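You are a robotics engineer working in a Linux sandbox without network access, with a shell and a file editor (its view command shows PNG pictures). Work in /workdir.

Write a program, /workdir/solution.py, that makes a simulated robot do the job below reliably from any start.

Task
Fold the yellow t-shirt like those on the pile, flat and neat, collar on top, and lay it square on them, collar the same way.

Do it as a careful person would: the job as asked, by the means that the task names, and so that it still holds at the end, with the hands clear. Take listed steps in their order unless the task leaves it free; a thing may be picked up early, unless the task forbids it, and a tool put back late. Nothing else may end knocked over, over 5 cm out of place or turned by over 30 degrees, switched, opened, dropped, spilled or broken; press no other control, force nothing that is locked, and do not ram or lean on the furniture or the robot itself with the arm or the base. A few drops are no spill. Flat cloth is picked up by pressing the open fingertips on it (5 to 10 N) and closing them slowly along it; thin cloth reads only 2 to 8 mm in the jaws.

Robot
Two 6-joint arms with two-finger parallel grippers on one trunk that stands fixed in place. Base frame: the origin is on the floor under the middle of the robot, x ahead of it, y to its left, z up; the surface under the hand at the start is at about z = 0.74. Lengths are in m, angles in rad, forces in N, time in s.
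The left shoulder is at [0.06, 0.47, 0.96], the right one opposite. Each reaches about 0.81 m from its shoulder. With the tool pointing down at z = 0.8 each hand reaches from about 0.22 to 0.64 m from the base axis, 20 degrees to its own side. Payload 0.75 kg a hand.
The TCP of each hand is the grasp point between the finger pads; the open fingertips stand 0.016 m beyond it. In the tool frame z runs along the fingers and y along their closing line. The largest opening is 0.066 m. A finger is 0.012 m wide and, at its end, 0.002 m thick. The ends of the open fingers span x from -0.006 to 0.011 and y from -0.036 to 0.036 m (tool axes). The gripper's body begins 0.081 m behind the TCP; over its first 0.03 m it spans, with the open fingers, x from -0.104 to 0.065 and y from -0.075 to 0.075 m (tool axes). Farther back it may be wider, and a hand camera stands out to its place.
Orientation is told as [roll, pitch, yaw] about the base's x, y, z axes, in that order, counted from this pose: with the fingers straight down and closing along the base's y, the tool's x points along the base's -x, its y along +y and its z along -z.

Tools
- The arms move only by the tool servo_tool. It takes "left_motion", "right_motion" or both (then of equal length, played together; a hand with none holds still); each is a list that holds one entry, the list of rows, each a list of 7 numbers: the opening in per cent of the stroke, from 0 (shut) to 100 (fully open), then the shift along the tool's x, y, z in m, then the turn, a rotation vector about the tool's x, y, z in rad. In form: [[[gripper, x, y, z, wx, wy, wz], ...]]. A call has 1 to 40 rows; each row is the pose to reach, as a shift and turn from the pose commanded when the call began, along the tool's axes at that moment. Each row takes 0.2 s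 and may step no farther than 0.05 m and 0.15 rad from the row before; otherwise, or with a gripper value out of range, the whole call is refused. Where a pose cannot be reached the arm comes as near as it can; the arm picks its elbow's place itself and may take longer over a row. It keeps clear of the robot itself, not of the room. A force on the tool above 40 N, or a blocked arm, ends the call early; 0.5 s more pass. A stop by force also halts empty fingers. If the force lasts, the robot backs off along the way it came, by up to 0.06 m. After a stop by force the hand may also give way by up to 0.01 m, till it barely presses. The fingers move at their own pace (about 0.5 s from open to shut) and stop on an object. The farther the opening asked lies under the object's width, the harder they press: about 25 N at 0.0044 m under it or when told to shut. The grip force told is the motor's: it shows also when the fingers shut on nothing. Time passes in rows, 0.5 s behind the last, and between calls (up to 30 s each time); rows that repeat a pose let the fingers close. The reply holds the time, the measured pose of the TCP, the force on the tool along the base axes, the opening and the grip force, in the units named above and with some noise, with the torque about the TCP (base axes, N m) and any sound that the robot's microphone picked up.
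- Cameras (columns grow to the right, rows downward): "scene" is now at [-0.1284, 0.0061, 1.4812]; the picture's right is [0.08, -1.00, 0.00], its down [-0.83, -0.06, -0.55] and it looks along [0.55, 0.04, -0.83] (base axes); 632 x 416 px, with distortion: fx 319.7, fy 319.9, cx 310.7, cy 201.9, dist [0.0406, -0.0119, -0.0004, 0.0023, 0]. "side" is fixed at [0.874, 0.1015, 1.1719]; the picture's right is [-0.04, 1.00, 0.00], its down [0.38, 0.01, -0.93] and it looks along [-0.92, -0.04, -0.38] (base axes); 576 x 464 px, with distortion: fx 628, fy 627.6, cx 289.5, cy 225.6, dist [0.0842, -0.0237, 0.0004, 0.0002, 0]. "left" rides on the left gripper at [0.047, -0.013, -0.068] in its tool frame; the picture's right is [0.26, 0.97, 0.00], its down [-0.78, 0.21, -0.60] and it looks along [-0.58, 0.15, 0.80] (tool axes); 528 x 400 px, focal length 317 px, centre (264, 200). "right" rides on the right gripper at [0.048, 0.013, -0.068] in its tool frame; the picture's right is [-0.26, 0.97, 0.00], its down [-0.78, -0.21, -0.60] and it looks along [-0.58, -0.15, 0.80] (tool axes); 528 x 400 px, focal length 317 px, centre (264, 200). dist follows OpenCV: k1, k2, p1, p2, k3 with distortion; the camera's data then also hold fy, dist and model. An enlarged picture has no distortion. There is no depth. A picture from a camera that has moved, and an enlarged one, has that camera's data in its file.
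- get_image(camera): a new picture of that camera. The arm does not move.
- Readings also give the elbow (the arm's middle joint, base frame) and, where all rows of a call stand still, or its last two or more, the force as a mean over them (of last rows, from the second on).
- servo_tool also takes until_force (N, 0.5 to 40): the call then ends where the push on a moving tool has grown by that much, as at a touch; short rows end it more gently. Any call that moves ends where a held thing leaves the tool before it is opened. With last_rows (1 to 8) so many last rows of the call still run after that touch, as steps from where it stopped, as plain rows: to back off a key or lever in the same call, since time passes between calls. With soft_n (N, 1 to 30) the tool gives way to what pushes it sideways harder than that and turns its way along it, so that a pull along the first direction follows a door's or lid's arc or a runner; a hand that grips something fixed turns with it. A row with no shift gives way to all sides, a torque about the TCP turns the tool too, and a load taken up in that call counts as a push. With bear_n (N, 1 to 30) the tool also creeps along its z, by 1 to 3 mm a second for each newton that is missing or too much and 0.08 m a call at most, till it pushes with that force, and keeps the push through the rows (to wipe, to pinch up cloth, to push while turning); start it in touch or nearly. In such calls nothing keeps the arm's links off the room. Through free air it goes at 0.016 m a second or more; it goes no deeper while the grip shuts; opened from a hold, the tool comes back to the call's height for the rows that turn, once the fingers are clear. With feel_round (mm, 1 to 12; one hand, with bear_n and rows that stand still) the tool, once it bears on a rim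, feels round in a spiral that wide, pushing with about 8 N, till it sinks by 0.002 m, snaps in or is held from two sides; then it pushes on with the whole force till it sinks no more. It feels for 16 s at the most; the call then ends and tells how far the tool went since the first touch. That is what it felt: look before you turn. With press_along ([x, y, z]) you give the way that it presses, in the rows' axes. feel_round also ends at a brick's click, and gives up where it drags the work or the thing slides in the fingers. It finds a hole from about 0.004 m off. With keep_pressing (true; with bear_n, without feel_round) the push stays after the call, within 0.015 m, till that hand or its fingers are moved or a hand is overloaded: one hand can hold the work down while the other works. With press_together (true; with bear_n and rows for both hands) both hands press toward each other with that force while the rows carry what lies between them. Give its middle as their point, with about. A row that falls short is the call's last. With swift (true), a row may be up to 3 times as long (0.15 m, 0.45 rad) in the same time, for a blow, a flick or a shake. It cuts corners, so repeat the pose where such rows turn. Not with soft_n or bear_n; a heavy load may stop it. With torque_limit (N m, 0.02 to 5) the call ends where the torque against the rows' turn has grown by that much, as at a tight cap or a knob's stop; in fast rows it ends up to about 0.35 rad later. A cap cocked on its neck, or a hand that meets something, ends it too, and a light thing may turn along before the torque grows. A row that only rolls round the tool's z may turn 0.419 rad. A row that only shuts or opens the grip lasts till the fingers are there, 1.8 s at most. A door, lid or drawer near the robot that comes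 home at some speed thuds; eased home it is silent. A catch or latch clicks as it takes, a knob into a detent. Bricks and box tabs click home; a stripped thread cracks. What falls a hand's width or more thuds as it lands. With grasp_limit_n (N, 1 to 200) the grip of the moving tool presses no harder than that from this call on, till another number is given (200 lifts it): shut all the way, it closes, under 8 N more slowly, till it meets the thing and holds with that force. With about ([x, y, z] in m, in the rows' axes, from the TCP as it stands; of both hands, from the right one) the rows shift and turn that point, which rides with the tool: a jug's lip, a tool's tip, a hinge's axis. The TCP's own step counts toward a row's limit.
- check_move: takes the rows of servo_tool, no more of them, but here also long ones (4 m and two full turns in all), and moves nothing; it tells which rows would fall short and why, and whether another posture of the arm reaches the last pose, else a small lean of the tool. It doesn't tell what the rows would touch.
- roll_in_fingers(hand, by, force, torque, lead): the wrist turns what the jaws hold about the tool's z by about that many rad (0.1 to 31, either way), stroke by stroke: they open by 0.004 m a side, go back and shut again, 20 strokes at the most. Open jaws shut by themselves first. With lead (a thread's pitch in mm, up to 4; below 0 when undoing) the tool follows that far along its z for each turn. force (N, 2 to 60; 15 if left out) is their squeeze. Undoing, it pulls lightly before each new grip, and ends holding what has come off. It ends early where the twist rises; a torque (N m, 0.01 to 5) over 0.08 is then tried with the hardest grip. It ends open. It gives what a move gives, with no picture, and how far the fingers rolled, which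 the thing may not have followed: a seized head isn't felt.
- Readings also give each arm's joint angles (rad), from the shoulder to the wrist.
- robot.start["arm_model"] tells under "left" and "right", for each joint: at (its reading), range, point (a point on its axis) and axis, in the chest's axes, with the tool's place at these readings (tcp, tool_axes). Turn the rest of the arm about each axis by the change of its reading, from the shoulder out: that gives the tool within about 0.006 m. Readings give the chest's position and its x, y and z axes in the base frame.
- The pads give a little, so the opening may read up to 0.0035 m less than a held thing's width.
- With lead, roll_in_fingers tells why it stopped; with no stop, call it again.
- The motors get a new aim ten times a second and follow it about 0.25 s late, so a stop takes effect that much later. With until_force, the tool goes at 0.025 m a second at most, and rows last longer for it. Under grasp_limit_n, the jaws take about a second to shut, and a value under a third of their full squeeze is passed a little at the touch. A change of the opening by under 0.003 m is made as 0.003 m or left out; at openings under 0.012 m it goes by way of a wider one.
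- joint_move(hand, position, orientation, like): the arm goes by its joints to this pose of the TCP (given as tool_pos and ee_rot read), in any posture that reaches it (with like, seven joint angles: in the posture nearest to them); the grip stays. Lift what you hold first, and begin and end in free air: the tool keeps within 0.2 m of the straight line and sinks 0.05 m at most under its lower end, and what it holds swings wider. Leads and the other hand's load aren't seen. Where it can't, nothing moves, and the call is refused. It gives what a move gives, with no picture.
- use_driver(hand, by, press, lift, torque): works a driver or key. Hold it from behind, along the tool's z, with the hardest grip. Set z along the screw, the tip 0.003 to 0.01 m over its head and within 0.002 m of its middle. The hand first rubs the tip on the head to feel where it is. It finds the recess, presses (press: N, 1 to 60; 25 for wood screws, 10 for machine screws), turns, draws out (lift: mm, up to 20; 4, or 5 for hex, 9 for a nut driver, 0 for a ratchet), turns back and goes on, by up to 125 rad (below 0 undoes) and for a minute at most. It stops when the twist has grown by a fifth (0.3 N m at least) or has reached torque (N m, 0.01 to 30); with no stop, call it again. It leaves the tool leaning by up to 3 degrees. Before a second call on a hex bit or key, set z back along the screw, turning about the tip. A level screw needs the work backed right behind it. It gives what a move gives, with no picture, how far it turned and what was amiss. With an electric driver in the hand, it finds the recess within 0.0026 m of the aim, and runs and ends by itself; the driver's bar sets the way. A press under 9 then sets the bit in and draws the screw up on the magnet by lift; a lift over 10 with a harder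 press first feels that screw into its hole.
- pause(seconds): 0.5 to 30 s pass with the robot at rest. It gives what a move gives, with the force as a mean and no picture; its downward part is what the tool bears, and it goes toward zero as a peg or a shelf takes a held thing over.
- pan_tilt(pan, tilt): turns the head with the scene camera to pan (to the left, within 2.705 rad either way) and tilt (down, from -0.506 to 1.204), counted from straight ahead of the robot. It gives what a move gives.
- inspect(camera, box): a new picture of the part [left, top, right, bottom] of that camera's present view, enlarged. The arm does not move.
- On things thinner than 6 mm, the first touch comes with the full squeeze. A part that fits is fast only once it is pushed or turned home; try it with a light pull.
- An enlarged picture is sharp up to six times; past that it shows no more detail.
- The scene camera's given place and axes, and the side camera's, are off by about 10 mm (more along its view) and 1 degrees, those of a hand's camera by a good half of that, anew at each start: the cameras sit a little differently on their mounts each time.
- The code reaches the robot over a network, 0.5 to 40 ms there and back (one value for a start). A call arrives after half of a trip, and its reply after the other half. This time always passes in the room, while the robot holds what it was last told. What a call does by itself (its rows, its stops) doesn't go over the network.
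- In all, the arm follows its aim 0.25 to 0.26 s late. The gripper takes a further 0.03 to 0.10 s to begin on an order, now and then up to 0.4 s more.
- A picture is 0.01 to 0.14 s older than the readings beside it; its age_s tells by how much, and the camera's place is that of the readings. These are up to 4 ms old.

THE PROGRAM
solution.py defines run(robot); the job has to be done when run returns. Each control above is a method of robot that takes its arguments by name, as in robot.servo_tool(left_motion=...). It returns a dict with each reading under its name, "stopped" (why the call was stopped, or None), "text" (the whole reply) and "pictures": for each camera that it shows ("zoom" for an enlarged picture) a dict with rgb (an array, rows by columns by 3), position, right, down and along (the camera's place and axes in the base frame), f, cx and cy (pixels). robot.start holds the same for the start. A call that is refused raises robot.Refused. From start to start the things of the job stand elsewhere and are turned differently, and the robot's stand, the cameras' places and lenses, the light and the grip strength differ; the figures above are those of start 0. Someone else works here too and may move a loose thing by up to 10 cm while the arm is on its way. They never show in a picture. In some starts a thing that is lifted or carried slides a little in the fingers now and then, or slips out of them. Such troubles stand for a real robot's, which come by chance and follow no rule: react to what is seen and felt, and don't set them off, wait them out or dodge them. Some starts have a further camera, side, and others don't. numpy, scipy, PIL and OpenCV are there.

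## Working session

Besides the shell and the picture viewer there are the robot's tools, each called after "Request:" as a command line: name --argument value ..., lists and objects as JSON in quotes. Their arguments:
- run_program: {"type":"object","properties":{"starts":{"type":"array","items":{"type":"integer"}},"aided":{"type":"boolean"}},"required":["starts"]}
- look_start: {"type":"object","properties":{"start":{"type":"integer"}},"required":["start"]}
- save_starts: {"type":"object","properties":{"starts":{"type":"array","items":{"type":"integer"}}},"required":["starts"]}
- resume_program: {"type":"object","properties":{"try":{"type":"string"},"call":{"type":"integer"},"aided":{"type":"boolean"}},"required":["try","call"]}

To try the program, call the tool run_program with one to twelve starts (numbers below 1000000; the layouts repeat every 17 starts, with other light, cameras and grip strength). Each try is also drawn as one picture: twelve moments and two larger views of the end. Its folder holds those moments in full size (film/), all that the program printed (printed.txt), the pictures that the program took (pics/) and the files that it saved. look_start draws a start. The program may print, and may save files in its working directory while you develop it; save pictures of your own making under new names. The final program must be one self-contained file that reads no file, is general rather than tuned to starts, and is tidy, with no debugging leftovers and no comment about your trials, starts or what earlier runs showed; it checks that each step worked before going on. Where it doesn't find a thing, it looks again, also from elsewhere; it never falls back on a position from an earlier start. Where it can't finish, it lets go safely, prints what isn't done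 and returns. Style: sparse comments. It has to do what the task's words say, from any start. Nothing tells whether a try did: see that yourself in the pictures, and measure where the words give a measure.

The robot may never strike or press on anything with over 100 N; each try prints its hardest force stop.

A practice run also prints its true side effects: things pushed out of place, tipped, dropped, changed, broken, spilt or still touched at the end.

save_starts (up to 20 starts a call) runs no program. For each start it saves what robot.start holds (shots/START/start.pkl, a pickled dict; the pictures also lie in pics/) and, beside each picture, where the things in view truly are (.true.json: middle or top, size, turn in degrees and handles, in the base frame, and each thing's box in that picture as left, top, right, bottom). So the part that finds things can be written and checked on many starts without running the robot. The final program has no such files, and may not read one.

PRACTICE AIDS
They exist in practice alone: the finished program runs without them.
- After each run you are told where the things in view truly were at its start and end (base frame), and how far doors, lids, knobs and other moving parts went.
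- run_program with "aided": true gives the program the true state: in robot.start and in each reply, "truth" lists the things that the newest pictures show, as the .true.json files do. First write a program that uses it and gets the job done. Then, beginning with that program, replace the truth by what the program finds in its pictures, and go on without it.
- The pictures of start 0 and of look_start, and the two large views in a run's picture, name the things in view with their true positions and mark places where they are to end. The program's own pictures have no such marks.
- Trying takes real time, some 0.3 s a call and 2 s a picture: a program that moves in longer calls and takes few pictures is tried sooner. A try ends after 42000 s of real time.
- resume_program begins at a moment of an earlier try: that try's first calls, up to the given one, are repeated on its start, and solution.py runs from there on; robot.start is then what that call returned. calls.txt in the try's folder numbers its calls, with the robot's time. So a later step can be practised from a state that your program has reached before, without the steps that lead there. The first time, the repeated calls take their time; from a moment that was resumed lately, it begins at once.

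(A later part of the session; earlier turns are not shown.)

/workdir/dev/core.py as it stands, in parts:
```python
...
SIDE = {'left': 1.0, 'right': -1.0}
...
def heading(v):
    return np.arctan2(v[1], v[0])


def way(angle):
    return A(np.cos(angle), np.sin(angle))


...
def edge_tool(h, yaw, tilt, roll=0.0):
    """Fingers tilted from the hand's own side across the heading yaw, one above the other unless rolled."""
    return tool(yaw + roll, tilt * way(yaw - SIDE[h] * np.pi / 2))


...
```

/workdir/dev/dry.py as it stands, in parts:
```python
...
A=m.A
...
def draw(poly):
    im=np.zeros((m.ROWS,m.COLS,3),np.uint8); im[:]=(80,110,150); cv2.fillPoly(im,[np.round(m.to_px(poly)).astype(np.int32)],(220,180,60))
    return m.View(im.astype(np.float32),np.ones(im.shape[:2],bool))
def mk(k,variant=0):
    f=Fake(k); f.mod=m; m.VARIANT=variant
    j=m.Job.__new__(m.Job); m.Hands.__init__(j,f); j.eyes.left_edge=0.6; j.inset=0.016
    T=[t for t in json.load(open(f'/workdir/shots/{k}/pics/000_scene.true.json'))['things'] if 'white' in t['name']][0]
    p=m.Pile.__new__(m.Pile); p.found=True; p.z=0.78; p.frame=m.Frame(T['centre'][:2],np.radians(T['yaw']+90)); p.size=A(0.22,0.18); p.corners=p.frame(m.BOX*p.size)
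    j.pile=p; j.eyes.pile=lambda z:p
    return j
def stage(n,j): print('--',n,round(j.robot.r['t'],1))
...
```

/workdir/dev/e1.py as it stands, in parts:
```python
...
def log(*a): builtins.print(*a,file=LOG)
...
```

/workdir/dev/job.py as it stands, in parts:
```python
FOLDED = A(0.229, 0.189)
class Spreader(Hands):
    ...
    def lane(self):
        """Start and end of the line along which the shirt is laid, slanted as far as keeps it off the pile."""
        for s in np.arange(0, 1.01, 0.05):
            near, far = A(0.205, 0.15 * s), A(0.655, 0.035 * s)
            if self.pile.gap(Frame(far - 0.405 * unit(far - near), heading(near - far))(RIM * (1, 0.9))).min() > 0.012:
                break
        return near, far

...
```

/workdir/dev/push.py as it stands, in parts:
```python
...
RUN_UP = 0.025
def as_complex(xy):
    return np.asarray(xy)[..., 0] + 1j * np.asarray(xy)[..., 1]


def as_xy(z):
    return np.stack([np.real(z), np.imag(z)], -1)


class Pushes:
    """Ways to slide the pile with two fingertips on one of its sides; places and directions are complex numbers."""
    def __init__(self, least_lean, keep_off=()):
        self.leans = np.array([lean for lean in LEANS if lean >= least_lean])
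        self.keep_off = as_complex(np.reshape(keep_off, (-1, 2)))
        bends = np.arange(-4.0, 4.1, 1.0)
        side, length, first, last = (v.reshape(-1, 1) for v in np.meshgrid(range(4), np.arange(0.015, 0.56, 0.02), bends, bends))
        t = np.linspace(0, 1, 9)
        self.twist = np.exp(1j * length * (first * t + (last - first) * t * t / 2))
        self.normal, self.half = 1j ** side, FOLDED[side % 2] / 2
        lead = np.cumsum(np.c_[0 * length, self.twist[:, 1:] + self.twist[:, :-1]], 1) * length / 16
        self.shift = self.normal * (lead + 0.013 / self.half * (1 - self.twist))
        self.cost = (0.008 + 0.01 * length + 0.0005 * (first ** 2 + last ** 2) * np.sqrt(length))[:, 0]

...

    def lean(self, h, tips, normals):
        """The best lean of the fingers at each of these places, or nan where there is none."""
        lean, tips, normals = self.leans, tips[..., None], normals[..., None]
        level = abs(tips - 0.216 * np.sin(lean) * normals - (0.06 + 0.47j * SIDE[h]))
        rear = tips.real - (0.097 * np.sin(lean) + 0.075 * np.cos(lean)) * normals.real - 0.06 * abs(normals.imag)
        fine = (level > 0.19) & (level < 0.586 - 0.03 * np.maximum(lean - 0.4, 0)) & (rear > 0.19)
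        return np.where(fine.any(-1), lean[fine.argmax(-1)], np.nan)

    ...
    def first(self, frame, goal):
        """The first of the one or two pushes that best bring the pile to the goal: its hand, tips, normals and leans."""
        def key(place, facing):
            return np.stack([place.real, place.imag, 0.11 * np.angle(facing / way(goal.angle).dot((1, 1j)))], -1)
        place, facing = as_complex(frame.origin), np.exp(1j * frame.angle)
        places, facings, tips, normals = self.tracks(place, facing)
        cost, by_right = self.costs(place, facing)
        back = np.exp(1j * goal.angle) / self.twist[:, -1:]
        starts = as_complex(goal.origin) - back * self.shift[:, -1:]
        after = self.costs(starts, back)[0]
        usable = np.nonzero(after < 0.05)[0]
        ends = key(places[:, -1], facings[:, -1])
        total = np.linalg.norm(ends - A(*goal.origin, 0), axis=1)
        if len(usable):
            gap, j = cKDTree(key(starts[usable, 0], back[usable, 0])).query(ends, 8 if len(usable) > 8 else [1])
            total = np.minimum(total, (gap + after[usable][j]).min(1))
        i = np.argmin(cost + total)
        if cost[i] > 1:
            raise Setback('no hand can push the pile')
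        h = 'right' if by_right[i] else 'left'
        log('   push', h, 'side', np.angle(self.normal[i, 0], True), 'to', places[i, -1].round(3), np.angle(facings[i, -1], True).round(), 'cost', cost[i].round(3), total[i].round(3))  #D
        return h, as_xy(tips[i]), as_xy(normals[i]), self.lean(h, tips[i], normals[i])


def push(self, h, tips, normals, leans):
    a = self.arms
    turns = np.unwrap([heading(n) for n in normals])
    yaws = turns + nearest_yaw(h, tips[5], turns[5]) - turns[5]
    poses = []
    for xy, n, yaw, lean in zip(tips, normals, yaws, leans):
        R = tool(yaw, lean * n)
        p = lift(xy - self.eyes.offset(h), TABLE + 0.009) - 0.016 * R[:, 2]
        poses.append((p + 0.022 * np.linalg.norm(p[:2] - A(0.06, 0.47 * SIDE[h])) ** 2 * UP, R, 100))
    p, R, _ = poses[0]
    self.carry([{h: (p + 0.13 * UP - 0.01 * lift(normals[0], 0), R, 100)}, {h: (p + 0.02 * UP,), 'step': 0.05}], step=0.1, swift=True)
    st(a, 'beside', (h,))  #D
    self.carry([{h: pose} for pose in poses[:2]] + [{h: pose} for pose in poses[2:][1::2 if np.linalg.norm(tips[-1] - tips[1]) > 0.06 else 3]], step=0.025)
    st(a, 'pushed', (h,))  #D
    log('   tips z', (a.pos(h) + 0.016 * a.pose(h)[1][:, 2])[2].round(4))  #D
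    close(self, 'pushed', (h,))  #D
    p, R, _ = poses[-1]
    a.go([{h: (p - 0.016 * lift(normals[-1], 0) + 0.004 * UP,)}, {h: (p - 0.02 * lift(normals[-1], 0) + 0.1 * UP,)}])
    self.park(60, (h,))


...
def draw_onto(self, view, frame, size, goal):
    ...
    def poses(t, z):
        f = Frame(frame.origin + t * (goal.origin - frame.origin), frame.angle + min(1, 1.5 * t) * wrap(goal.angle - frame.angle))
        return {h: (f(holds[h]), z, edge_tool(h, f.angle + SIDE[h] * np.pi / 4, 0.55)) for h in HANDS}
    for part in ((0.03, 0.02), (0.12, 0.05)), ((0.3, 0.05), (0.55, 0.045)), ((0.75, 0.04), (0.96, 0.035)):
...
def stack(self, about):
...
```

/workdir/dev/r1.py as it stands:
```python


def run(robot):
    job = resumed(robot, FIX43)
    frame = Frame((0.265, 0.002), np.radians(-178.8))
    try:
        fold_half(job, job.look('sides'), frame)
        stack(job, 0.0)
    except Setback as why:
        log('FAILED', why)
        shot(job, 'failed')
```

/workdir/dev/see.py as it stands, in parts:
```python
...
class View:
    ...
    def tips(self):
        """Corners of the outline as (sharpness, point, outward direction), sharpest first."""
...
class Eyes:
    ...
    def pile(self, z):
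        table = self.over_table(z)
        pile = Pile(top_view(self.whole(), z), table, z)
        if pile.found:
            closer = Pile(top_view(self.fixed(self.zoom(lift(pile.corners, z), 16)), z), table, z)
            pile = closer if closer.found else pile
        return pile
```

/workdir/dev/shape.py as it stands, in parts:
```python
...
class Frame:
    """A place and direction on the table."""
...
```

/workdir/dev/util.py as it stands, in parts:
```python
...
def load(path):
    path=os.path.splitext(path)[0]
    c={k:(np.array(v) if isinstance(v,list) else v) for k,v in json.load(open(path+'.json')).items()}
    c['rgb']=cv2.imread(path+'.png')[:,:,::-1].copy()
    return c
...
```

```bash
cd /workdir/dev; cat > d3.py <<'E'
import sys,time; sys.path.insert(0,'/workdir/dev')
from dry import *
m.close=lambda *a:None; m.tr=lambda *a:None
m.log=lambda *a: print('      ',*a) if a[0] in ('   push',) else None
np.random.seed(0)
for k in map(int,sys.argv[1:]):
    j=mk(k); near,far=j.lane(); print('=====',k,j.pile.frame.origin,round(np.degrees(j.pile.frame.angle)))
    slant=m.heading(far-near); home=j.pile.frame
    cur={'b':m.Frame(far-0.062*m.way(slant),slant)}
    size=A(0.21,0.195)
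    j.eyes.shirt=lambda z=0:draw((cur['b'] or j.pile.frame)(m.BOX*size))
    first=m.Pushes.__dict__.get('orig') or m.Pushes.first; m.Pushes.orig=first
    def f2(s,frame,goal):
        t=time.process_time(); h,tips,normals,leans=first(s,frame,goal); t=time.process_time()-t
        if t>0.4: print('slow',t)
        rel=m.heading(normals[0])-frame.angle; half=m.FOLDED[int(round(rel/(np.pi/2)))%2]/2
        j.pile.frame=m.Frame(tips[-1]+normals[-1]*(half+0.004)+0.004*np.random.randn(2),m.heading(normals[-1])-rel+0.03*np.random.randn())
        return h,tips,normals,leans
    m.Pushes.first=f2
    do=m.__dict__.get('do') or m.draw_onto; m.do=do
    def d2(*a): stage('docked',j); do(*a); cur['b']=None; stage('towed',j)
    m.draw_onto=d2
    m.stack(j,slant); stage('end',j); print('   off',(j.pile.frame.origin-home.origin).round(3),round(np.degrees(j.pile.frame.angle-home.angle)))
E
python3 d3.py 9 13 5 8 2>&1 | head -90
```

```text
===== 9 [ 0.387 -0.295] 25
          push right side -90.0 to (0.421-0.34j) 19.0 cost 0.009 0.023
          push right side 90.0 to (0.339+0.003j) 0.0 cost 0.013 0.011
-- docked 17.7
JOINT left [0.366 0.109 0.841] [-0.89  1.03 -0.78  0.16  0.24 -1.79] 0.12
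JOINT left [0.341 0.109 0.838] [-0.94  1.06 -0.82  0.31  0.22 -1.98] 0.19
JOINT left [0.317 0.109 0.836] [-0.99  1.09 -0.85  0.49  0.2  -2.2 ] 0.22
JOINT left [0.3   0.109 0.834] [-1.04  1.11 -0.87  0.62  0.2  -2.38] 0.17
JOINT left [0.282 0.109 0.832] [-1.08  1.12 -0.89  0.76  0.2  -2.55] 0.17
JOINT left [0.265 0.109 0.831] [-1.13  1.13 -0.91  0.88  0.21 -2.71] 0.16
JOINT left [0.255 0.109 0.814] [-1.16  1.09 -0.97  1.16  0.2  -3.02] 0.31
JOINT right [ 0.242 -0.075  0.814] [ 1.25  1.03 -0.92 -1.01  0.3   3.  ] 0.19
JOINT left [0.255 0.109 0.816] [-1.16  1.1  -0.96  1.12  0.2  -2.98] 0.04
JOINT left [0.255 0.109 0.819] [-1.16  1.11 -0.95  1.08  0.2  -2.94] 0.04
JOINT left [0.255 0.109 0.822] [-1.16  1.12 -0.94  1.04  0.21 -2.9 ] 0.04
JOINT left [0.252 0.121 0.83 ] [-1.16  1.17 -0.93  1.    0.21 -2.86] 0.05
JOINT left [0.248 0.133 0.839] [-1.15  1.22 -0.92  0.95  0.21 -2.8 ] 0.06
JOINT right [ 0.242 -0.075  0.816] [ 1.25  1.04 -0.91 -0.99  0.3   2.97] 0.02
JOINT right [ 0.242 -0.075  0.819] [ 1.25  1.04 -0.9  -0.97  0.31  2.95] 0.02
JOINT left [0.257 0.212 0.94 ] [-0.92  1.64 -0.49  0.01  0.66 -1.49] 0.83
JOINT right [ 0.245 -0.206  0.94 ] [ 0.99  1.64 -0.49 -0.09  0.67  1.65] 0.91
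JOINT right [ 0.26  -0.304  0.987] [ 0.62  1.85 -0.25  0.11  1.05  0.98] 0.67
-- towed 32.2
          push left side -90.0 to (0.322-0.126j) 11.0 cost 0.011 0.029
          push right side -90.0 to (0.381-0.416j) 8.0 cost 0.011 0.012
          push right side 90.0 to (0.383-0.296j) 24.0 cost 0.012 0.005
-- end 55.6
   off [-0.001 -0.   ] 0
===== 13 [ 0.503 -0.381] -23
          push right side 180.0 to (0.323-0.303j) -6.0 cost 0.011 0.015
          push right side 90.0 to (0.335-0.003j) 2.0 cost 0.012 0.007
-- docked 18.3
JOINT left [0.342 0.096 0.839] [-0.95  1.04 -0.8   0.3   0.24 -1.98] 0.11
JOINT left [0.325 0.096 0.837] [-0.99  1.06 -0.82  0.4   0.23 -2.1 ] 0.12
JOINT left [0.309 0.096 0.836] [-1.03  1.07 -0.84  0.5   0.22 -2.23] 0.13
JOINT left [0.291 0.095 0.834] [-1.08  1.09 -0.86  0.63  0.22 -2.4 ] 0.17
JOINT left [0.273 0.095 0.832] [-1.13  1.1  -0.87  0.75  0.23 -2.56] 0.16
JOINT left [0.255 0.094 0.831] [-1.18  1.11 -0.89  0.86  0.24 -2.71] 0.15
JOINT left [0.245 0.094 0.814] [-1.21  1.07 -0.95  1.1   0.22 -2.99] 0.27
JOINT right [ 0.229 -0.091  0.814] [ 1.28  1.07 -0.95 -1.12  0.3   3.14] 0.2
JOINT left [0.245 0.094 0.816] [-1.21  1.08 -0.94  1.07  0.22 -2.95] 0.04
JOINT left [0.245 0.094 0.819] [-1.21  1.09 -0.94  1.03  0.23 -2.92] 0.03
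JOINT left [0.245 0.094 0.822] [-1.21  1.1  -0.93  1.    0.23 -2.89] 0.03
JOINT left [0.241 0.106 0.83 ] [-1.2   1.15 -0.92  0.97  0.23 -2.85] 0.05
JOINT left [0.238 0.118 0.839] [-1.2   1.2  -0.91  0.93  0.24 -2.8 ] 0.05
JOINT right [ 0.229 -0.091  0.816] [ 1.28  1.08 -0.94 -1.09  0.31  3.11] 0.03
JOINT right [ 0.229 -0.091  0.819] [ 1.28  1.08 -0.93 -1.07  0.31  3.09] 0.03
JOINT right [ 0.229 -0.091  0.822] [ 1.28  1.09 -0.92 -1.04  0.32  3.06] 0.02
JOINT right [ 0.224 -0.103  0.83 ] [ 1.28  1.14 -0.92 -1.02  0.32  3.05] 0.05
JOINT right [ 0.22  -0.114  0.839] [ 1.29  1.2  -0.9  -0.99  0.33  3.02] 0.05
JOINT left [0.249 0.201 0.94 ] [-0.97  1.62 -0.49  0.03  0.66 -1.54] 0.84
JOINT right [ 0.235 -0.218  0.94 ] [ 1.01  1.7  -0.49 -0.1   0.67  1.69] 0.97
JOINT right [ 0.253 -0.312  0.987] [ 0.61  1.88 -0.24  0.11  1.07  0.98] 0.71
-- towed 32.8
          push left side -90.0 to (0.317-0.101j) 3.0 cost 0.01 0.081
          push right side 90.0 to (0.327-0.083j) 3.0 cost 0.01 0.077
          push left side -90.0 to (0.332-0.104j) 4.0 cost 0.009 0.07
          push right side 90.0 to (0.337-0.082j) 12.0 cost 0.01 0.059
          push left side -90.0 to (0.347-0.177j) 20.0 cost 0.01 0.047
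          push right side -90.0 to (0.44-0.565j) -23.0 cost 0.014 0.013
          push right side 90.0 to (0.504-0.375j) -22.0 cost 0.012 0.007
-- end 84.8
   off [0.    0.002] -1
===== 5 [ 0.395 -0.503] -15
          push right side 180.0 to (0.323-0.481j) -13.0 cost 0.009 0.019
          push right side 90.0 to (0.365-0.223j) 8.0 cost 0.013 0.011
          push right side 90.0 to (0.336-0.015j) 3.0 cost 0.011 0.005
-- docked 24.7
JOINT right [ 0.347 -0.101  0.841] [ 0.94  1.05 -0.79 -0.26  0.24  1.92] 0.16
JOINT right [ 0.33  -0.102  0.839] [ 0.97  1.07 -0.82 -0.37  0.22  2.07] 0.14
JOINT right [ 0.312 -0.103  0.837] [ 1.02  1.09 -0.84 -0.5   0.22  2.23] 0.16
JOINT right [ 0.294 -0.104  0.836] [ 1.06  1.11 -0.86 -0.63  0.21  2.4 ] 0.17
JOINT right [ 0.276 -0.105  0.834] [ 1.11  1.12 -0.88 -0.76  0.22  2.57] 0.17
JOINT right [ 0.257 -0.106  0.832] [ 1.16  1.14 -0.9  -0.88  0.23  2.73] 0.16
JOINT right [ 0.239 -0.107  0.831] [ 1.21  1.15 -0.92 -0.98  0.24  2.88] 0.15
JOINT left [0.235 0.078 0.822] [-1.27  1.06 -0.9   0.97  0.32 -2.97] 0.09
JOINT left [0.23  0.078 0.814] [-1.29  1.04 -0.93  1.05  0.31 -3.07] 0.1
JOINT right [ 0.234 -0.108  0.822] [ 1.23  1.13 -0.95 -1.11  0.24  3.02] 0.14
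JOINT right [ 0.228 -0.108  0.814] [ 1.24  1.11 -0.98 -1.23  0.23 -3.12] 6.14
JOINT left [0.23  0.078 0.816] [-1.29  1.05 -0.92  1.03  0.31 -3.05] 0.02
JOINT left [0.23  0.078 0.819] [-1.29  1.06 -0.91  1.01  0.32 -3.02] 0.02
JOINT left [0.23  0.078 0.822] [-1.29  1.07 -0.9   0.99  0.32 -3.  ] 0.02
JOINT left [0.226 0.09  0.83 ] [-1.29  1.12 -0.9   0.97  0.33 -2.99] 0.05
JOINT left [0.222 0.102 0.839] [-1.29  1.17 -0.89  0.95  0.33 -2.96] 0.05
JOINT right [ 0.228 -0.108  0.816] [ 1.24  1.12 -0.98 -1.2   0.23  3.13] 6.25
JOINT right [ 0.228 -0.108  0.819] [ 1.24  1.13 -0.97 -1.16  0.24  3.09] 0.04
JOINT right [ 0.228 -0.108  0.822] [ 1.24  1.14 -0.96 -1.13  0.24  3.06] 0.04
JOINT right [ 0.225 -0.12   0.83 ] [ 1.24  1.19 -0.95 -1.09  0.25  3.01] 0.05
JOINT right [ 0.221 -0.132  0.839] [ 1.24  1.25 -0.93 -1.04  0.25  2.96] 0.06
JOINT left [0.236 0.188 0.94 ] [-1.06  1.61 -0.5   0.13  0.67 -1.75] 0.87
```

```bash
cd /workdir/dev; python3 - <<'E'
s=open('push.py').read()
s=s.replace("""        total = np.linalg.norm(ends - A(*goal.origin, 0), axis=1)
""","""        total = miss(np.linalg.norm(ends - A(*goal.origin, 0), axis=1))
""")
s=s.replace("(gap + after[usable][j])","(miss(gap) + after[usable][j])")
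s=s.replace("""        place, facing = as_complex(frame.origin), np""","""
        def miss(gap):
            return np.minimum(gap ** 2 / 0.04, 0.022 + 0.1 * gap)
        place, facing = as_complex(frame.origin), np""")
s=s.replace("edge_tool(h, f.angle + SIDE[h] * np.pi / 4, 0.55))","edge_tool(h, f.angle + SIDE[h] * (np.pi / 4 - 0.2 * t), 0.55 - 0.3 * t))")
open('push.py','w').write(s)
E
./mk.sh core.py e1.py see.py shape.py act.py job.py planb.py push.py r1.py; python3 d3.py 0 1 2 3 4 5 6 7 8 9 10 11 12 13 14 15 16 2>&1 | grep -v -E "towed|docked"| head -170
```

```text
built
===== 0 [ 0.507 -0.398] -13
          push right side 180.0 to (0.319-0.343j) -7.0 cost 0.011 0.013
          push right side 90.0 to (0.327-0.009j) 4.0 cost 0.013 0.001
          push left side -90.0 to (0.334-0.137j) 11.0 cost 0.01 0.041
          push right side -90.0 to (0.432-0.552j) -22.0 cost 0.015 0.011
          push right side 90.0 to (0.502-0.389j) -14.0 cost 0.011 0.003
-- end 57.8
   off [-0.002  0.009] 0
Traceback (most recent call last):
  File "/workdir/dev/d3.py", line 7, in <module>
    j=mk(k); near,far=j.lane(); print('=====',k,j.pile.frame.origin,round(np.degrees(j.pile.frame.angle)))
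  File "/workdir/dev/dry.py", line 15, in mk
    T=[t for t in json.load(open(f'/workdir/shots/{k}/pics/000_scene.true.json'))['things'] if 'white' in t['name']][0]
      ~~~~~~~~~~~~~~~~~~~~~~~~~~~~~~~~~~~~~~~~~~~~~~~~~~~~~~~~~~~~~~~~~~~~~~~~~~~~~~~~~~~~~~~~~~~~~~~~~~~~~~~~~~~~~~^^^
IndexError: list index out of range
```

```bash
cd /workdir/dev; python3 - <<'E'
s=open('dry.py').read()
s=s.replace("""    T=[t for t in json.load(open(f'/workdir/shots/{k}/pics/000_scene.true.json'))['things'] if 'white' in t['name']][0]
""","""    T=([t for t in json.load(open(f'/workdir/shots/{k}/pics/000_scene.true.json'))['things'] if 'white' in t['name']]+[{'centre':[0.41,-0.449],'yaw':-60}])[0]
""")
open('dry.py','w').write(s)
E
python3 d3.py 1 2 3 4 5 6 7 8 9 10 11 12 13 14 15 16 2>&1 | grep -v -E "towed|docked|-- end"| head -170
```

```text
===== 1 [ 0.41  -0.449] 30
          push right side 0.0 to (0.475-0.412j) 30.0 cost 0.009 0.016
JOINT right [ 0.309 -0.507  0.766] [-0.3   1.18 -1.24  0.88  0.24 -1.67] 0.5
JOINT right [ 0.32  -0.492  0.975] [-0.18  1.79 -0.3   0.14  1.08 -0.49] 0.82
          push right side 90.0 to (0.344-0.007j) 7.0 cost 0.016 0.005
          push left side -90.0 to (0.379-0.193j) 8.0 cost 0.01 0.012
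          push right side -90.0 to (0.411-0.454j) 32.0 cost 0.013 0.001
   off [ 0.002 -0.005] 5
===== 2 [ 0.43  -0.359] 22
          push right side 90.0 to (0.33-0.02j) 2.0 cost 0.013 0.003
          push left side -90.0 to (0.328-0.177j) 16.0 cost 0.011 0.02
          push right side -90.0 to (0.429-0.45j) 10.0 cost 0.011 0.012
          push right side 90.0 to (0.434-0.355j) 19.0 cost 0.01 0.002
   off [0.006 0.008] -5
===== 3 [ 0.476 -0.321] 15
          push right side 180.0 to (0.404-0.343j) 13.0 cost 0.009 0.012
          push right side 90.0 to (0.33-0.002j) 3.0 cost 0.012 0.002
          push left side -90.0 to (0.351-0.27j) 11.0 cost 0.011 0.036
          push right side -90.0 to (0.426-0.579j) -6.0 cost 0.012 0.013
          push right side 90.0 to (0.464-0.324j) 12.0 cost 0.016 0.005
   off [-0.007  0.002] -4
===== 4 [ 0.412 -0.398] 15
          push right side 90.0 to (0.334-0.011j) 4.0 cost 0.012 0.0
          push left side -90.0 to (0.323-0.131j) 10.0 cost 0.011 0.015
          push right side -90.0 to (0.327-0.219j) 17.0 cost 0.009 0.013
          push right side -90.0 to (0.403-0.404j) 12.0 cost 0.013 0.004
   off [-0.015 -0.007] -4
===== 5 [ 0.395 -0.503] -15
          push right side 180.0 to (0.323-0.481j) -13.0 cost 0.009 0.015
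          push right side 90.0 to (0.331-0.017j) -1.0 cost 0.017 0.002
          push left side -90.0 to (0.326-0.252j) 13.0 cost 0.011 0.013
          push right side -90.0 to (0.394-0.507j) -15.0 cost 0.013 0.0
   off [-0.004 -0.005] -2
===== 6 [ 0.399 -0.386] -24
          push right side 180.0 to (0.317-0.329j) -8.0 cost 0.012 0.014
          push right side 90.0 to (0.328-0.015j) 1.0 cost 0.013 0.002
          push left side -90.0 to (0.33-0.208j) 8.0 cost 0.01 0.016
          push right side -90.0 to (0.379-0.483j) -17.0 cost 0.013 0.01
          push right side 90.0 to (0.397-0.392j) -24.0 cost 0.01 0.001
JOINT right [ 0.327 -0.504  0.94 ] [-0.35  1.64 -0.47  0.35  1.05 -1.27] 0.71
JOINT right [ 0.309 -0.502  1.01 ] [-0.23  1.78 -0.17  0.14  1.31 -0.64] 0.63
   off [-0.005 -0.009] -1
===== 7 [ 0.394 -0.471] -23
          push right side 180.0 to (0.33-0.425j) -10.0 cost 0.011 0.016
          push right side 90.0 to (0.331-0.016j) -0.0 cost 0.016 0.002
          push left side -90.0 to (0.333-0.23j) 12.0 cost 0.011 0.014
          push right side -90.0 to (0.391-0.476j) -22.0 cost 0.015 0.001
   off [-0.004 -0.01 ] 2
===== 8 [ 0.512 -0.364] 17
          push right side 180.0 to (0.403-0.4j) 14.0 cost 0.009 0.012
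          push right side 90.0 to (0.329-0.007j) 3.0 cost 0.012 0.001
          push left side -90.0 to (0.329-0.101j) 3.0 cost 0.009 0.04
          push left side -90.0 to (0.33-0.109j) 1.0 cost 0.008 0.04
          push left side -90.0 to (0.332-0.116j) 1.0 cost 0.008 0.04
          push right side 90.0 to (0.33-0.097j) -2.0 cost 0.008 0.041
          push left side -90.0 to (0.338-0.114j) -0.0 cost 0.008 0.04
          push right side 90.0 to (0.347-0.093j) 6.0 cost 0.008 0.039
          push left side -90.0 to (0.339-0.135j) 16.0 cost 0.011 0.031
          push right side -90.0 to (0.442-0.406j) 25.0 cost 0.012 0.01
   off [-0.07  -0.039] 9
===== 9 [ 0.387 -0.295] 25
          push right side -90.0 to (0.421-0.34j) 19.0 cost 0.009 0.016
          push right side 90.0 to (0.34+0.019j) -2.0 cost 0.013 0.002
          push left side -90.0 to (0.33-0.142j) 18.0 cost 0.012 0.012
          push right side -90.0 to (0.389-0.299j) 26.0 cost 0.01 0.001
   off [ 0.004 -0.007] 2
===== 10 [ 0.506 -0.365] 8
          push right side 180.0 to (0.353-0.387j) 4.0 cost 0.01 0.012
          push right side 90.0 to (0.334-0.013j) 2.0 cost 0.012 0.0
          push left side -90.0 to (0.334-0.106j) -1.0 cost 0.009 0.041
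          push left side -90.0 to (0.335-0.125j) -2.0 cost 0.008 0.041
          push right side 90.0 to (0.338-0.109j) 2.0 cost 0.008 0.04
          push left side -90.0 to (0.348-0.121j) 2.0 cost 0.008 0.039
          push right side 90.0 to (0.366-0.088j) 13.0 cost 0.011 0.034
          push left side -90.0 to (0.381-0.199j) 28.0 cost 0.011 0.013
          push right side -90.0 to (0.472-0.375j) 7.0 cost 0.011 0.009
          push right side 0.0 to (0.512-0.377j) 3.0 cost 0.008 0.006
JOINT right [ 0.324 -0.388  0.822] [ 0.41  1.43 -1.05 -1.03  0.18  1.34] 0.54
JOINT right [ 0.327 -0.388  0.785] [ 0.4   1.24 -1.24 -2.16  0.18  2.48] 1.14
JOINT right [ 0.327 -0.388  0.765] [ 0.4   1.14 -1.34 -2.5   0.25  2.83] 0.35
JOINT right [ 0.339 -0.387  0.765] [ 0.38  1.12 -1.32 -2.47  0.22  2.77] 0.06
JOINT right [ 0.352 -0.387  0.765] [ 0.36  1.11 -1.29 -2.42  0.2   2.71] 0.07
JOINT right [ 0.361 -0.386  0.766] [ 0.35  1.1  -1.27 -2.38  0.18  2.65] 0.05
JOINT right [ 0.374 -0.385  0.766] [ 0.34  1.08 -1.24 -2.3   0.16  2.56] 0.1
JOINT right [ 0.387 -0.385  0.766] [ 0.32  1.06 -1.22 -2.19  0.14  2.43] 0.13
JOINT right [ 0.371 -0.385  0.77 ] [ 0.34  1.1  -1.23 -2.24  0.15  2.5 ] 0.07
JOINT right [ 0.369 -0.386  0.802] [ 0.34  1.24 -1.1  -1.27  0.13  1.52] 0.98
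JOINT right [ 0.368 -0.386  0.834] [ 0.34  1.37 -0.96 -0.6   0.22  0.85] 0.67
   off [ 0.004 -0.014] -1
===== 11 [ 0.467 -0.392] -29
          push right side 180.0 to (0.313-0.303j) -4.0 cost 0.013 0.012
          push right side 90.0 to (0.339-0.008j) 2.0 cost 0.011 0.001
          push left side -90.0 to (0.34-0.168j) 14.0 cost 0.013 0.032
          push right side -90.0 to (0.417-0.539j) -19.0 cost 0.013 0.011
          push right side 90.0 to (0.461-0.386j) -27.0 cost 0.01 0.002
JOINT right [ 0.366 -0.499  0.94 ] [-0.28  1.53 -0.47  0.34  1.01 -1.17] 0.66
   off [-0.01   0.008] 1
===== 12 [ 0.461 -0.359] 2
          push right side 180.0 to (0.346-0.363j) 2.0 cost 0.009 0.012
          push right side 90.0 to (0.331-0.01j) 2.0 cost 0.012 0.0
          push left side -90.0 to (0.319-0.131j) 6.0 cost 0.009 0.038
          push right side 90.0 to (0.313-0.113j) 2.0 cost 0.008 0.039
          push left side -90.0 to (0.308-0.128j) -1.0 cost 0.008 0.04
          push right side -90.0 to (0.356-0.554j) -22.0 cost 0.015 0.013
          push right side 90.0 to (0.461-0.363j) 1.0 cost 0.012 0.0
   off [-0.001 -0.001] 1
===== 13 [ 0.503 -0.381] -23
          push right side 180.0 to (0.323-0.303j) -6.0 cost 0.011 0.012
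          push right side 90.0 to (0.33-0.005j) 2.0 cost 0.014 0.001
          push left side -90.0 to (0.327-0.096j) 4.0 cost 0.009 0.044
          push left side -90.0 to (0.33-0.277j) 0.0 cost 0.01 0.043
          push right side -90.0 to (0.362-0.562j) -29.0 cost 0.015 0.017
          push right side 90.0 to (0.493-0.385j) -24.0 cost 0.013 0.003
JOINT right [ 0.292 -0.561  1.018] [-0.49  1.77 -0.15  0.15  1.37 -0.86] 0.73
JOINT right [ 0.294 -0.621  0.957] [-0.79  1.57 -0.41  0.33  1.21 -1.61] 0.75
JOINT right [ 0.296 -0.682  0.895] [-0.98  1.24 -0.62  0.43  1.2  -2.24] 0.63
JOINT right [ 0.392 -0.5    0.94 ] [-0.26  1.44 -0.46  0.34  1.03 -1.19] 0.62
   off [-0.011 -0.008] -2
===== 14 [ 0.407 -0.255] 33
          push right side -90.0 to (0.502-0.426j) 39.0 cost 0.011 0.019
          push right side 90.0 to (0.347+0.073j) -5.0 cost 0.02 0.004
          push right side 90.0 to (0.357+0.104j) 0.0 cost 0.009 0.014
          push left side -90.0 to (0.416-0.259j) 32.0 cost 0.015 0.003
JOINT left [0.306 0.091 0.768] [-0.93  0.87 -0.96 -0.7   0.24  1.02] 0.22
JOINT left [0.304 0.071 0.768] [-0.97  0.84 -0.93 -0.54  0.24  0.78] 0.24
   off [ 0.009 -0.004] 0
===== 15 [ 0.45  -0.369] -9
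          push right side 180.0 to (0.317-0.343j) -5.0 cost 0.01 0.014
          push right side 90.0 to (0.326-0.011j) 2.0 cost 0.013 0.001
          push left side -90.0 to (0.319-0.13j) 8.0 cost 0.01 0.036
          push right side -90.0 to (0.355-0.544j) -26.0 cost 0.014 0.011
          push right side 90.0 to (0.447-0.368j) -6.0 cost 0.014 0.001
JOINT right [ 0.291 -0.557  1.018] [-0.48  1.77 -0.15  0.15  1.38 -0.9 ] 0.77
JOINT right [ 0.292 -0.615  0.957] [-0.78  1.56 -0.41  0.32  1.24 -1.68] 0.78
JOINT right [ 0.293 -0.672  0.895] [-0.95  1.23 -0.62  0.4   1.23 -2.32] 0.65
   off [-0.005 -0.   ] 3
===== 16 [ 0.46  -0.297] -11
          push right side 180.0 to (0.328-0.26j) 1.0 cost 0.01 0.012
          push right side 90.0 to (0.334+0.054j) -11.0 cost 0.011 0.001
          push left side -90.0 to (0.323-0.015j) -13.0 cost 0.009 0.048
          push left side -90.0 to (0.32-0.029j) -15.0 cost 0.01 0.047
          push right side 90.0 to (0.327-0.017j) -15.0 cost 0.008 0.048
JOINT right [ 0.284 -0.156  0.786] [ 0.86  1.05 -1.04  1.    0.22 -1.38] 0.34
JOINT right [ 0.284 -0.156  0.766] [ 0.86  0.98 -1.1   1.29  0.19 -1.67] 0.29
JOINT right [ 0.288 -0.144  0.767] [ 0.87  0.96 -1.08  1.16  0.19 -1.53] 0.14
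JOINT right [ 0.291 -0.132  0.767] [ 0.89  0.94 -1.05  1.05  0.2  -1.4 ] 0.13
JOINT right [ 0.293 -0.128  0.767] [ 0.89  0.94 -1.04  1.01  0.2  -1.37] 0.04
JOINT right [ 0.296 -0.123  0.767] [ 0.89  0.93 -1.03  0.96  0.21 -1.32] 0.05
JOINT right [ 0.299 -0.118  0.767] [ 0.89  0.92 -1.02  0.91  0.22 -1.27] 0.05
JOINT right [ 0.294 -0.134  0.771] [ 0.87  0.96 -1.04  1.    0.22 -1.38] 0.1
          push right side 90.0 to (0.337-0.006j) -20.0 cost 0.008 0.049
JOINT right [ 0.284 -0.141  0.787] [ 0.91  1.03 -1.02  0.84  0.18 -1.1 ] 0.32
JOINT right [ 0.284 -0.141  0.767] [ 0.91  0.97 -1.08  1.17  0.14 -1.44] 0.34
JOINT right [ 0.288 -0.129  0.767] [ 0.92  0.95 -1.06  1.    0.15 -1.26] 0.18
JOINT right [ 0.293 -0.118  0.767] [ 0.93  0.93 -1.03  0.86  0.16 -1.11] 0.16
JOINT right [ 0.295 -0.115  0.767] [ 0.93  0.92 -1.02  0.82  0.17 -1.07] 0.03
JOINT right [ 0.298 -0.11   0.767] [ 0.93  0.91 -1.01  0.78  0.18 -1.03] 0.05
JOINT right [ 0.301 -0.105  0.767] [ 0.93  0.9  -1.    0.74  0.19 -1.  ] 0.04
JOINT right [ 0.296 -0.12   0.771] [ 0.91  0.94 -1.02  0.83  0.18 -1.11] 0.11
          push left side -90.0 to (0.332-0.02j) -23.0 cost 0.01 0.049
          push left side -90.0 to (0.332-0.039j) -27.0 cost 0.014 0.048
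          push left side -90.0 to (0.326-0.055j) -27.0 cost 0.014 0.048
          push left side -90.0 to (0.326-0.075j) -33.0 cost 0.016 0.048
   off [-0.132  0.211] -19
```

```bash
cd /workdir/dev; python3 - <<'E'
s=open('push.py').read()
a=s.index("        bends = np.arange"); b=s.index("    def lean(self")
s=s[:a]+'''        side, length, bend, slip = (v.reshape(-1, 1) for v in np.meshgrid(range(4), np.arange(0.015, 0.56, 0.015), np.arange(-3, 3.1, 0.5), np.arange(-0.55, 0.56, 0.11)))
        self.normal, half = 1j ** side, FOLDED[side % 2] / 2
        aside = -0.012 * bend - half * slip
        self.twist = np.exp(1j * length * bend * np.linspace(0, 1, 7))
        self.shift = self.normal * (1 + 1j * slip) * np.cumsum(np.c_[0 * length, self.twist[:, 1:] + self.twist[:, :-1]], 1) * length / 12
        self.touch = -half - 0.004 + 1j * aside.clip(-0.042, 0.042)
        self.cost = (0.008 + 0.02 * length + (0.0007 * bend ** 2 + 0.03 * slip ** 2) * np.sqrt(length) + 0.4 * np.maximum(abs(aside) - 0.05, 0))[:, 0]

    def tracks(self, place, facing):
        """For each push from this pose: the pile's places and facings, the fingertips' places and the directions they push in."""
        places, facings = place + facing * self.shift, facing * self.twist
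        normals = facings * self.normal
        tips = places + normals * self.touch
        return places, facings, np.c_[tips[:, 0] - RUN_UP * normals[:, 0], tips], np.c_[normals[:, 0], normals]

'''+s[b:]
a=s.index("\n        def miss(gap)"); b=s.index("        place, facing = as_complex(frame.origin), np")
s=s[:a]+s[b:]
s=s.replace("""        total = miss(np.linalg.norm(ends - A(*goal.origin, 0), axis=1))
""","""        miss = ends - A(*goal.origin, 0)
        total = np.minimum((miss ** 2).sum(1) / 0.04, 0.03 + 0.2 * np.linalg.norm(miss * (2, 1, 1), axis=1))
""")
s=s.replace("(miss(gap) + after[usable][j])","(gap ** 2 / 0.04 + after[usable][j])")
s=s.replace("""        log('   push', h, 'side', np.angle(self.normal[i, 0], True), 'to',""","""        self.last = places[i, -1], facings[i, -1]  #D
        log('   push', h, 'side', np.angle(self.normal[i, 0], True), 'aside', self.touch[i, 0].imag.round(3), 'slip', np.angle(self.shift[i, 1] / self.normal[i, 0]).round(2), 'to',""")
s=s.replace("tips[5], turns[5]) - turns[5]","tips[4], turns[4]) - turns[4]")
s=s.replace("[{h: pose} for pose in poses[:2]] + [{h: pose} for pose in poses[2:][1::2 if np.linalg.norm(tips[-1] - tips[1]) > 0.06 else 3]]","[{h: pose} for pose in poses[:2] + (poses[3::2] if np.linalg.norm(tips[-1] - tips[1]) > 0.06 else poses[-1:])]")
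open('push.py','w').write(s)
s=open('d3.py').read()
a=s.index("        rel=m.heading"); b=s.index("        return h,tips")
s=s[:a]+"        j.pile.frame=m.Frame(m.as_xy(s.last[0])+0.004*np.random.randn(2),np.angle(s.last[1])+0.03*np.random.randn())\n"+s[b:]
open('d3.py','w').write(s)
E
./mk.sh core.py e1.py see.py shape.py act.py job.py planb.py push.py r1.py; python3 d3.py 0 1 2 3 4 5 6 7 8 9 10 11 12 13 14 15 16 2>&1 | grep -v -E "towed|docked|-- end"| head -170
```

```text
built
===== 0 [ 0.507 -0.398] -13
          push right side 180.0 aside 0.007 slip -0.1 to (0.319-0.342j) -7.0 cost 0.012 0.015
slow 0.43822816900000006
          push right side 90.0 aside -0.006 slip 0.01 to (0.332-0.011j) 4.0 cost 0.015 0.0
          push left side -90.0 aside -0.039 slip 0.24 to (0.397-0.162j) 14.0 cost 0.013 0.017
          push right side -90.0 aside -0.018 slip 0.37 to (0.513-0.396j) -12.0 cost 0.017 0.001
   off [0.008 0.002] 4
===== 1 [ 0.41  -0.449] 30
          push right side 90.0 aside 0.022 slip -0.15 to (0.326-0.008j) 4.0 cost 0.018 0.002
          push left side -90.0 aside 0.0 slip -0.0 to (0.355-0.201j) 8.0 cost 0.012 0.014
          push right side -90.0 aside -0.014 slip -0.07 to (0.414-0.442j) 34.0 cost 0.015 0.003
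   off [0.006 0.004] 0
===== 2 [ 0.43  -0.359] 22
          push right side 90.0 aside 0.002 slip 0.08 to (0.319-0.016j) 1.0 cost 0.016 0.006
slow 0.4275557449999998
          push left side -90.0 aside -0.028 slip 0.14 to (0.377-0.216j) 18.0 cost 0.013 0.011
          push right side -90.0 aside 0.01 slip -0.11 to (0.422-0.353j) 22.0 cost 0.011 0.003
   off [-0.009  0.012] 2
===== 3 [ 0.476 -0.321] 15
          push right side 180.0 aside 0.031 slip -0.22 to (0.369-0.323j) 12.0 cost 0.011 0.015
          push right side 90.0 aside 0.006 slip -0.01 to (0.337-0.009j) 1.0 cost 0.014 0.0
          push left side -90.0 aside -0.042 slip 0.33 to (0.424-0.191j) 15.0 cost 0.014 0.011
          push right side -90.0 aside -0.004 slip 0.1 to (0.479-0.312j) 14.0 cost 0.011 0.002
   off [0.002 0.005] -4
===== 4 [ 0.412 -0.398] 15
          push right side 90.0 aside 0.006 slip -0.02 to (0.348-0.014j) 4.0 cost 0.016 0.006
          push left side -90.0 aside 0.021 slip -0.22 to (0.328-0.128j) 6.0 cost 0.011 0.014
          push right side -90.0 aside -0.016 slip 0.12 to (0.419-0.388j) 18.0 cost 0.014 0.004
   off [0.    0.009] 1
===== 5 [ 0.395 -0.503] -15
          push right side 90.0 aside -0.028 slip 0.14 to (0.381-0.234j) 8.0 cost 0.014 0.013
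slow 0.42562623600000027
          push right side 90.0 aside -0.015 slip 0.21 to (0.322-0.014j) -0.0 cost 0.016 0.004
slow 0.4089273120000012
          push left side -90.0 aside -0.022 slip 0.12 to (0.364-0.188j) 12.0 cost 0.012 0.016
          push right side -90.0 aside 0.008 slip 0.07 to (0.399-0.502j) -13.0 cost 0.015 0.001
   off [ 0.002 -0.001] 0
===== 6 [ 0.399 -0.386] -24
          push right side 180.0 aside -0.018 slip 0.01 to (0.329-0.359j) -18.0 cost 0.01 0.016
slow 0.4249883849999989
          push right side 90.0 aside -0.022 slip 0.14 to (0.335-0.014j) 2.0 cost 0.016 0.0
slow 0.41073373799999935
          push left side -90.0 aside -0.015 slip 0.21 to (0.367-0.192j) -3.0 cost 0.012 0.015
          push right side -90.0 aside -0.007 slip 0.29 to (0.392-0.391j) -22.0 cost 0.015 0.002
   off [-0.002 -0.01 ] 2
===== 7 [ 0.394 -0.471] -23
          push right side 90.0 aside -0.042 slip 0.35 to (0.355-0.176j) 1.0 cost 0.016 0.012
slow 0.4196595089999988
JOINT right [ 0.319 -0.539  1.019] [-0.37  1.71 -0.16  0.15  1.35 -0.78] 0.65
JOINT right [ 0.349 -0.578  0.957] [-0.56  1.5  -0.4   0.34  1.18 -1.46] 0.68
          push right side 90.0 aside -0.01 slip 0.11 to (0.333-0.014j) 0.0 cost 0.011 0.001
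slow 0.40440988399999966
          push left side -90.0 aside -0.006 slip 0.0 to (0.337-0.134j) 4.0 cost 0.01 0.018
          push right side -90.0 aside -0.033 slip 0.22 to (0.348-0.162j) 2.0 cost 0.009 0.017
          push right side -90.0 aside -0.013 slip 0.28 to (0.388-0.465j) -25.0 cost 0.017 0.002
   off [-0.007  0.001] 0
===== 8 [ 0.512 -0.364] 17
          push right side 180.0 aside 0.025 slip -0.12 to (0.422-0.377j) 12.0 cost 0.01 0.016
          push right side 90.0 aside -0.004 slip 0.09 to (0.335-0.005j) 1.0 cost 0.016 0.001
          push left side -90.0 aside -0.039 slip 0.25 to (0.433-0.23j) 20.0 cost 0.014 0.012
          push right side -90.0 aside -0.021 slip 0.22 to (0.519-0.367j) 18.0 cost 0.012 0.002
   off [0.008 0.004] -1
===== 9 [ 0.387 -0.295] 25
          push right side 90.0 aside 0.018 slip -0.04 to (0.325+0.011j) -2.0 cost 0.015 0.002
slow 0.4092488929999991
          push left side -90.0 aside -0.028 slip 0.13 to (0.348-0.179j) 10.0 cost 0.013 0.012
          push right side -90.0 aside -0.03 slip 0.02 to (0.389-0.296j) 25.0 cost 0.012 0.0
   off [0.01  0.005] 3
===== 10 [ 0.506 -0.365] 8
          push right side 180.0 aside 0.032 slip -0.31 to (0.412-0.35j) 11.0 cost 0.011 0.016
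slow 0.41548806100000135
          push right side 90.0 aside -0.004 slip 0.1 to (0.325-0.019j) 4.0 cost 0.015 0.004
          push left side -90.0 aside -0.042 slip 0.33 to (0.408-0.186j) 13.0 cost 0.013 0.013
          push right side -90.0 aside -0.019 slip 0.3 to (0.503-0.365j) 4.0 cost 0.014 0.002
   off [-0.001 -0.004] -3
===== 11 [ 0.467 -0.392] -29
          push right side 180.0 aside 0.02 slip -0.3 to (0.335-0.28j) -15.0 cost 0.013 0.014
slow 0.4004461600000013
          push right side 90.0 aside -0.028 slip 0.14 to (0.327-0.014j) 8.0 cost 0.014 0.005
          push left side -90.0 aside -0.027 slip 0.22 to (0.381-0.15j) 11.0 cost 0.012 0.021
          push right side -90.0 aside -0.006 slip 0.35 to (0.461-0.397j) -27.0 cost 0.019 0.002
   off [-0.009 -0.005] 1
===== 12 [ 0.461 -0.359] 2
          push right side 180.0 aside 0.013 slip -0.11 to (0.386-0.353j) 2.0 cost 0.01 0.015
          push right side 90.0 aside -0.01 slip 0.11 to (0.341-0.007j) 2.0 cost 0.018 0.002
          push left side -90.0 aside -0.027 slip 0.23 to (0.419-0.244j) 9.0 cost 0.014 0.012
          push right side -90.0 aside -0.003 slip 0.2 to (0.46-0.359j) 1.0 cost 0.011 0.0
   off [0.008 0.003] -3
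===== 13 [ 0.503 -0.381] -23
          push right side 180.0 aside -0.005 slip -0.09 to (0.32-0.311j) -6.0 cost 0.013 0.014
slow 0.40061780599999963
          push right side 90.0 aside -0.006 slip 0.01 to (0.339-0.017j) 2.0 cost 0.014 0.002
          push left side -90.0 aside -0.042 slip 0.34 to (0.409-0.168j) 13.0 cost 0.013 0.02
          push right side -90.0 aside -0.022 slip 0.46 to (0.497-0.388j) -21.0 cost 0.018 0.002
   off [-0.002 -0.011] 0
===== 14 [ 0.407 -0.255] 33
          push right side 90.0 aside 0.024 slip -0.06 to (0.33+0.074j) -7.0 cost 0.017 0.003
slow 0.42895607399999847
          push left side -90.0 aside -0.018 slip 0.04 to (0.4-0.261j) 27.0 cost 0.016 0.006
   off [-0.003 -0.006] -8
===== 15 [ 0.45  -0.369] -9
          push right side 180.0 aside -0.006 slip 0.0 to (0.361-0.357j) -6.0 cost 0.01 0.016
          push right side 90.0 aside -0.027 slip 0.23 to (0.335-0.117j) -2.0 cost 0.014 0.01
          push right side 90.0 aside -0.006 slip 0.0 to (0.338-0.011j) 2.0 cost 0.01 0.001
          push left side -90.0 aside -0.042 slip 0.41 to (0.425-0.202j) 0.0 cost 0.014 0.012
          push right side -90.0 aside -0.009 slip 0.2 to (0.444-0.366j) -9.0 cost 0.012 0.001
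   off [-0.009  0.001] 0
===== 16 [ 0.46  -0.297] -11
          push right side 180.0 aside 0.007 slip -0.1 to (0.329-0.261j) -7.0 cost 0.011 0.015
          push right side 90.0 aside -0.01 slip 0.11 to (0.338+0.05j) -8.0 cost 0.015 0.001
          push left side -90.0 aside -0.042 slip 0.34 to (0.398-0.157j) 9.0 cost 0.014 0.016
          push right side -90.0 aside -0.028 slip 0.48 to (0.46-0.295j) -11.0 cost 0.015 0.0
   off [ 0.006 -0.003] 1
```

Request:
resume_program --try "014_start43" --call 95 --aided true

```text
start 43: the program ran to its end; ended at 159 s after 96 calls; force stops 0; side effects: none; picture: runs/018_start43/film.png
truly, at the start (base frame, m): yellow t-shirt middle [0.437, 0.112, 0.768], its own corners (two of the hem, then the upper outer ends) [[0.377, 0.139, 0.742], [0.393, 0.048, 0.742], [0.42, 0.017, 0.741], [0.404, 0.2, 0.741]], the middle of its top edge [0.533, 0.079, 0.742], 20% lying open; folded white t-shirt middle [0.387, -0.295, 0.771], turned -65.0 degrees; folded green t-shirt middle [0.384, -0.294, 0.75], turned -68.0 degrees
truly, at the end (base frame, m): yellow t-shirt middle [0.399, -0.301, 0.796], its own corners (two of the hem, then the upper outer ends) [[0.477, -0.199, 0.794], [0.485, -0.305, 0.8], [0.402, -0.388, 0.803], [0.389, -0.305, 0.79]], the middle of its top edge [0.502, -0.262, 0.783], 28% lying open; folded white t-shirt middle [0.388, -0.31, 0.771], turned -70.0 degrees; folded green t-shirt middle [0.415, -0.292, 0.75], turned -70.0 degrees
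```

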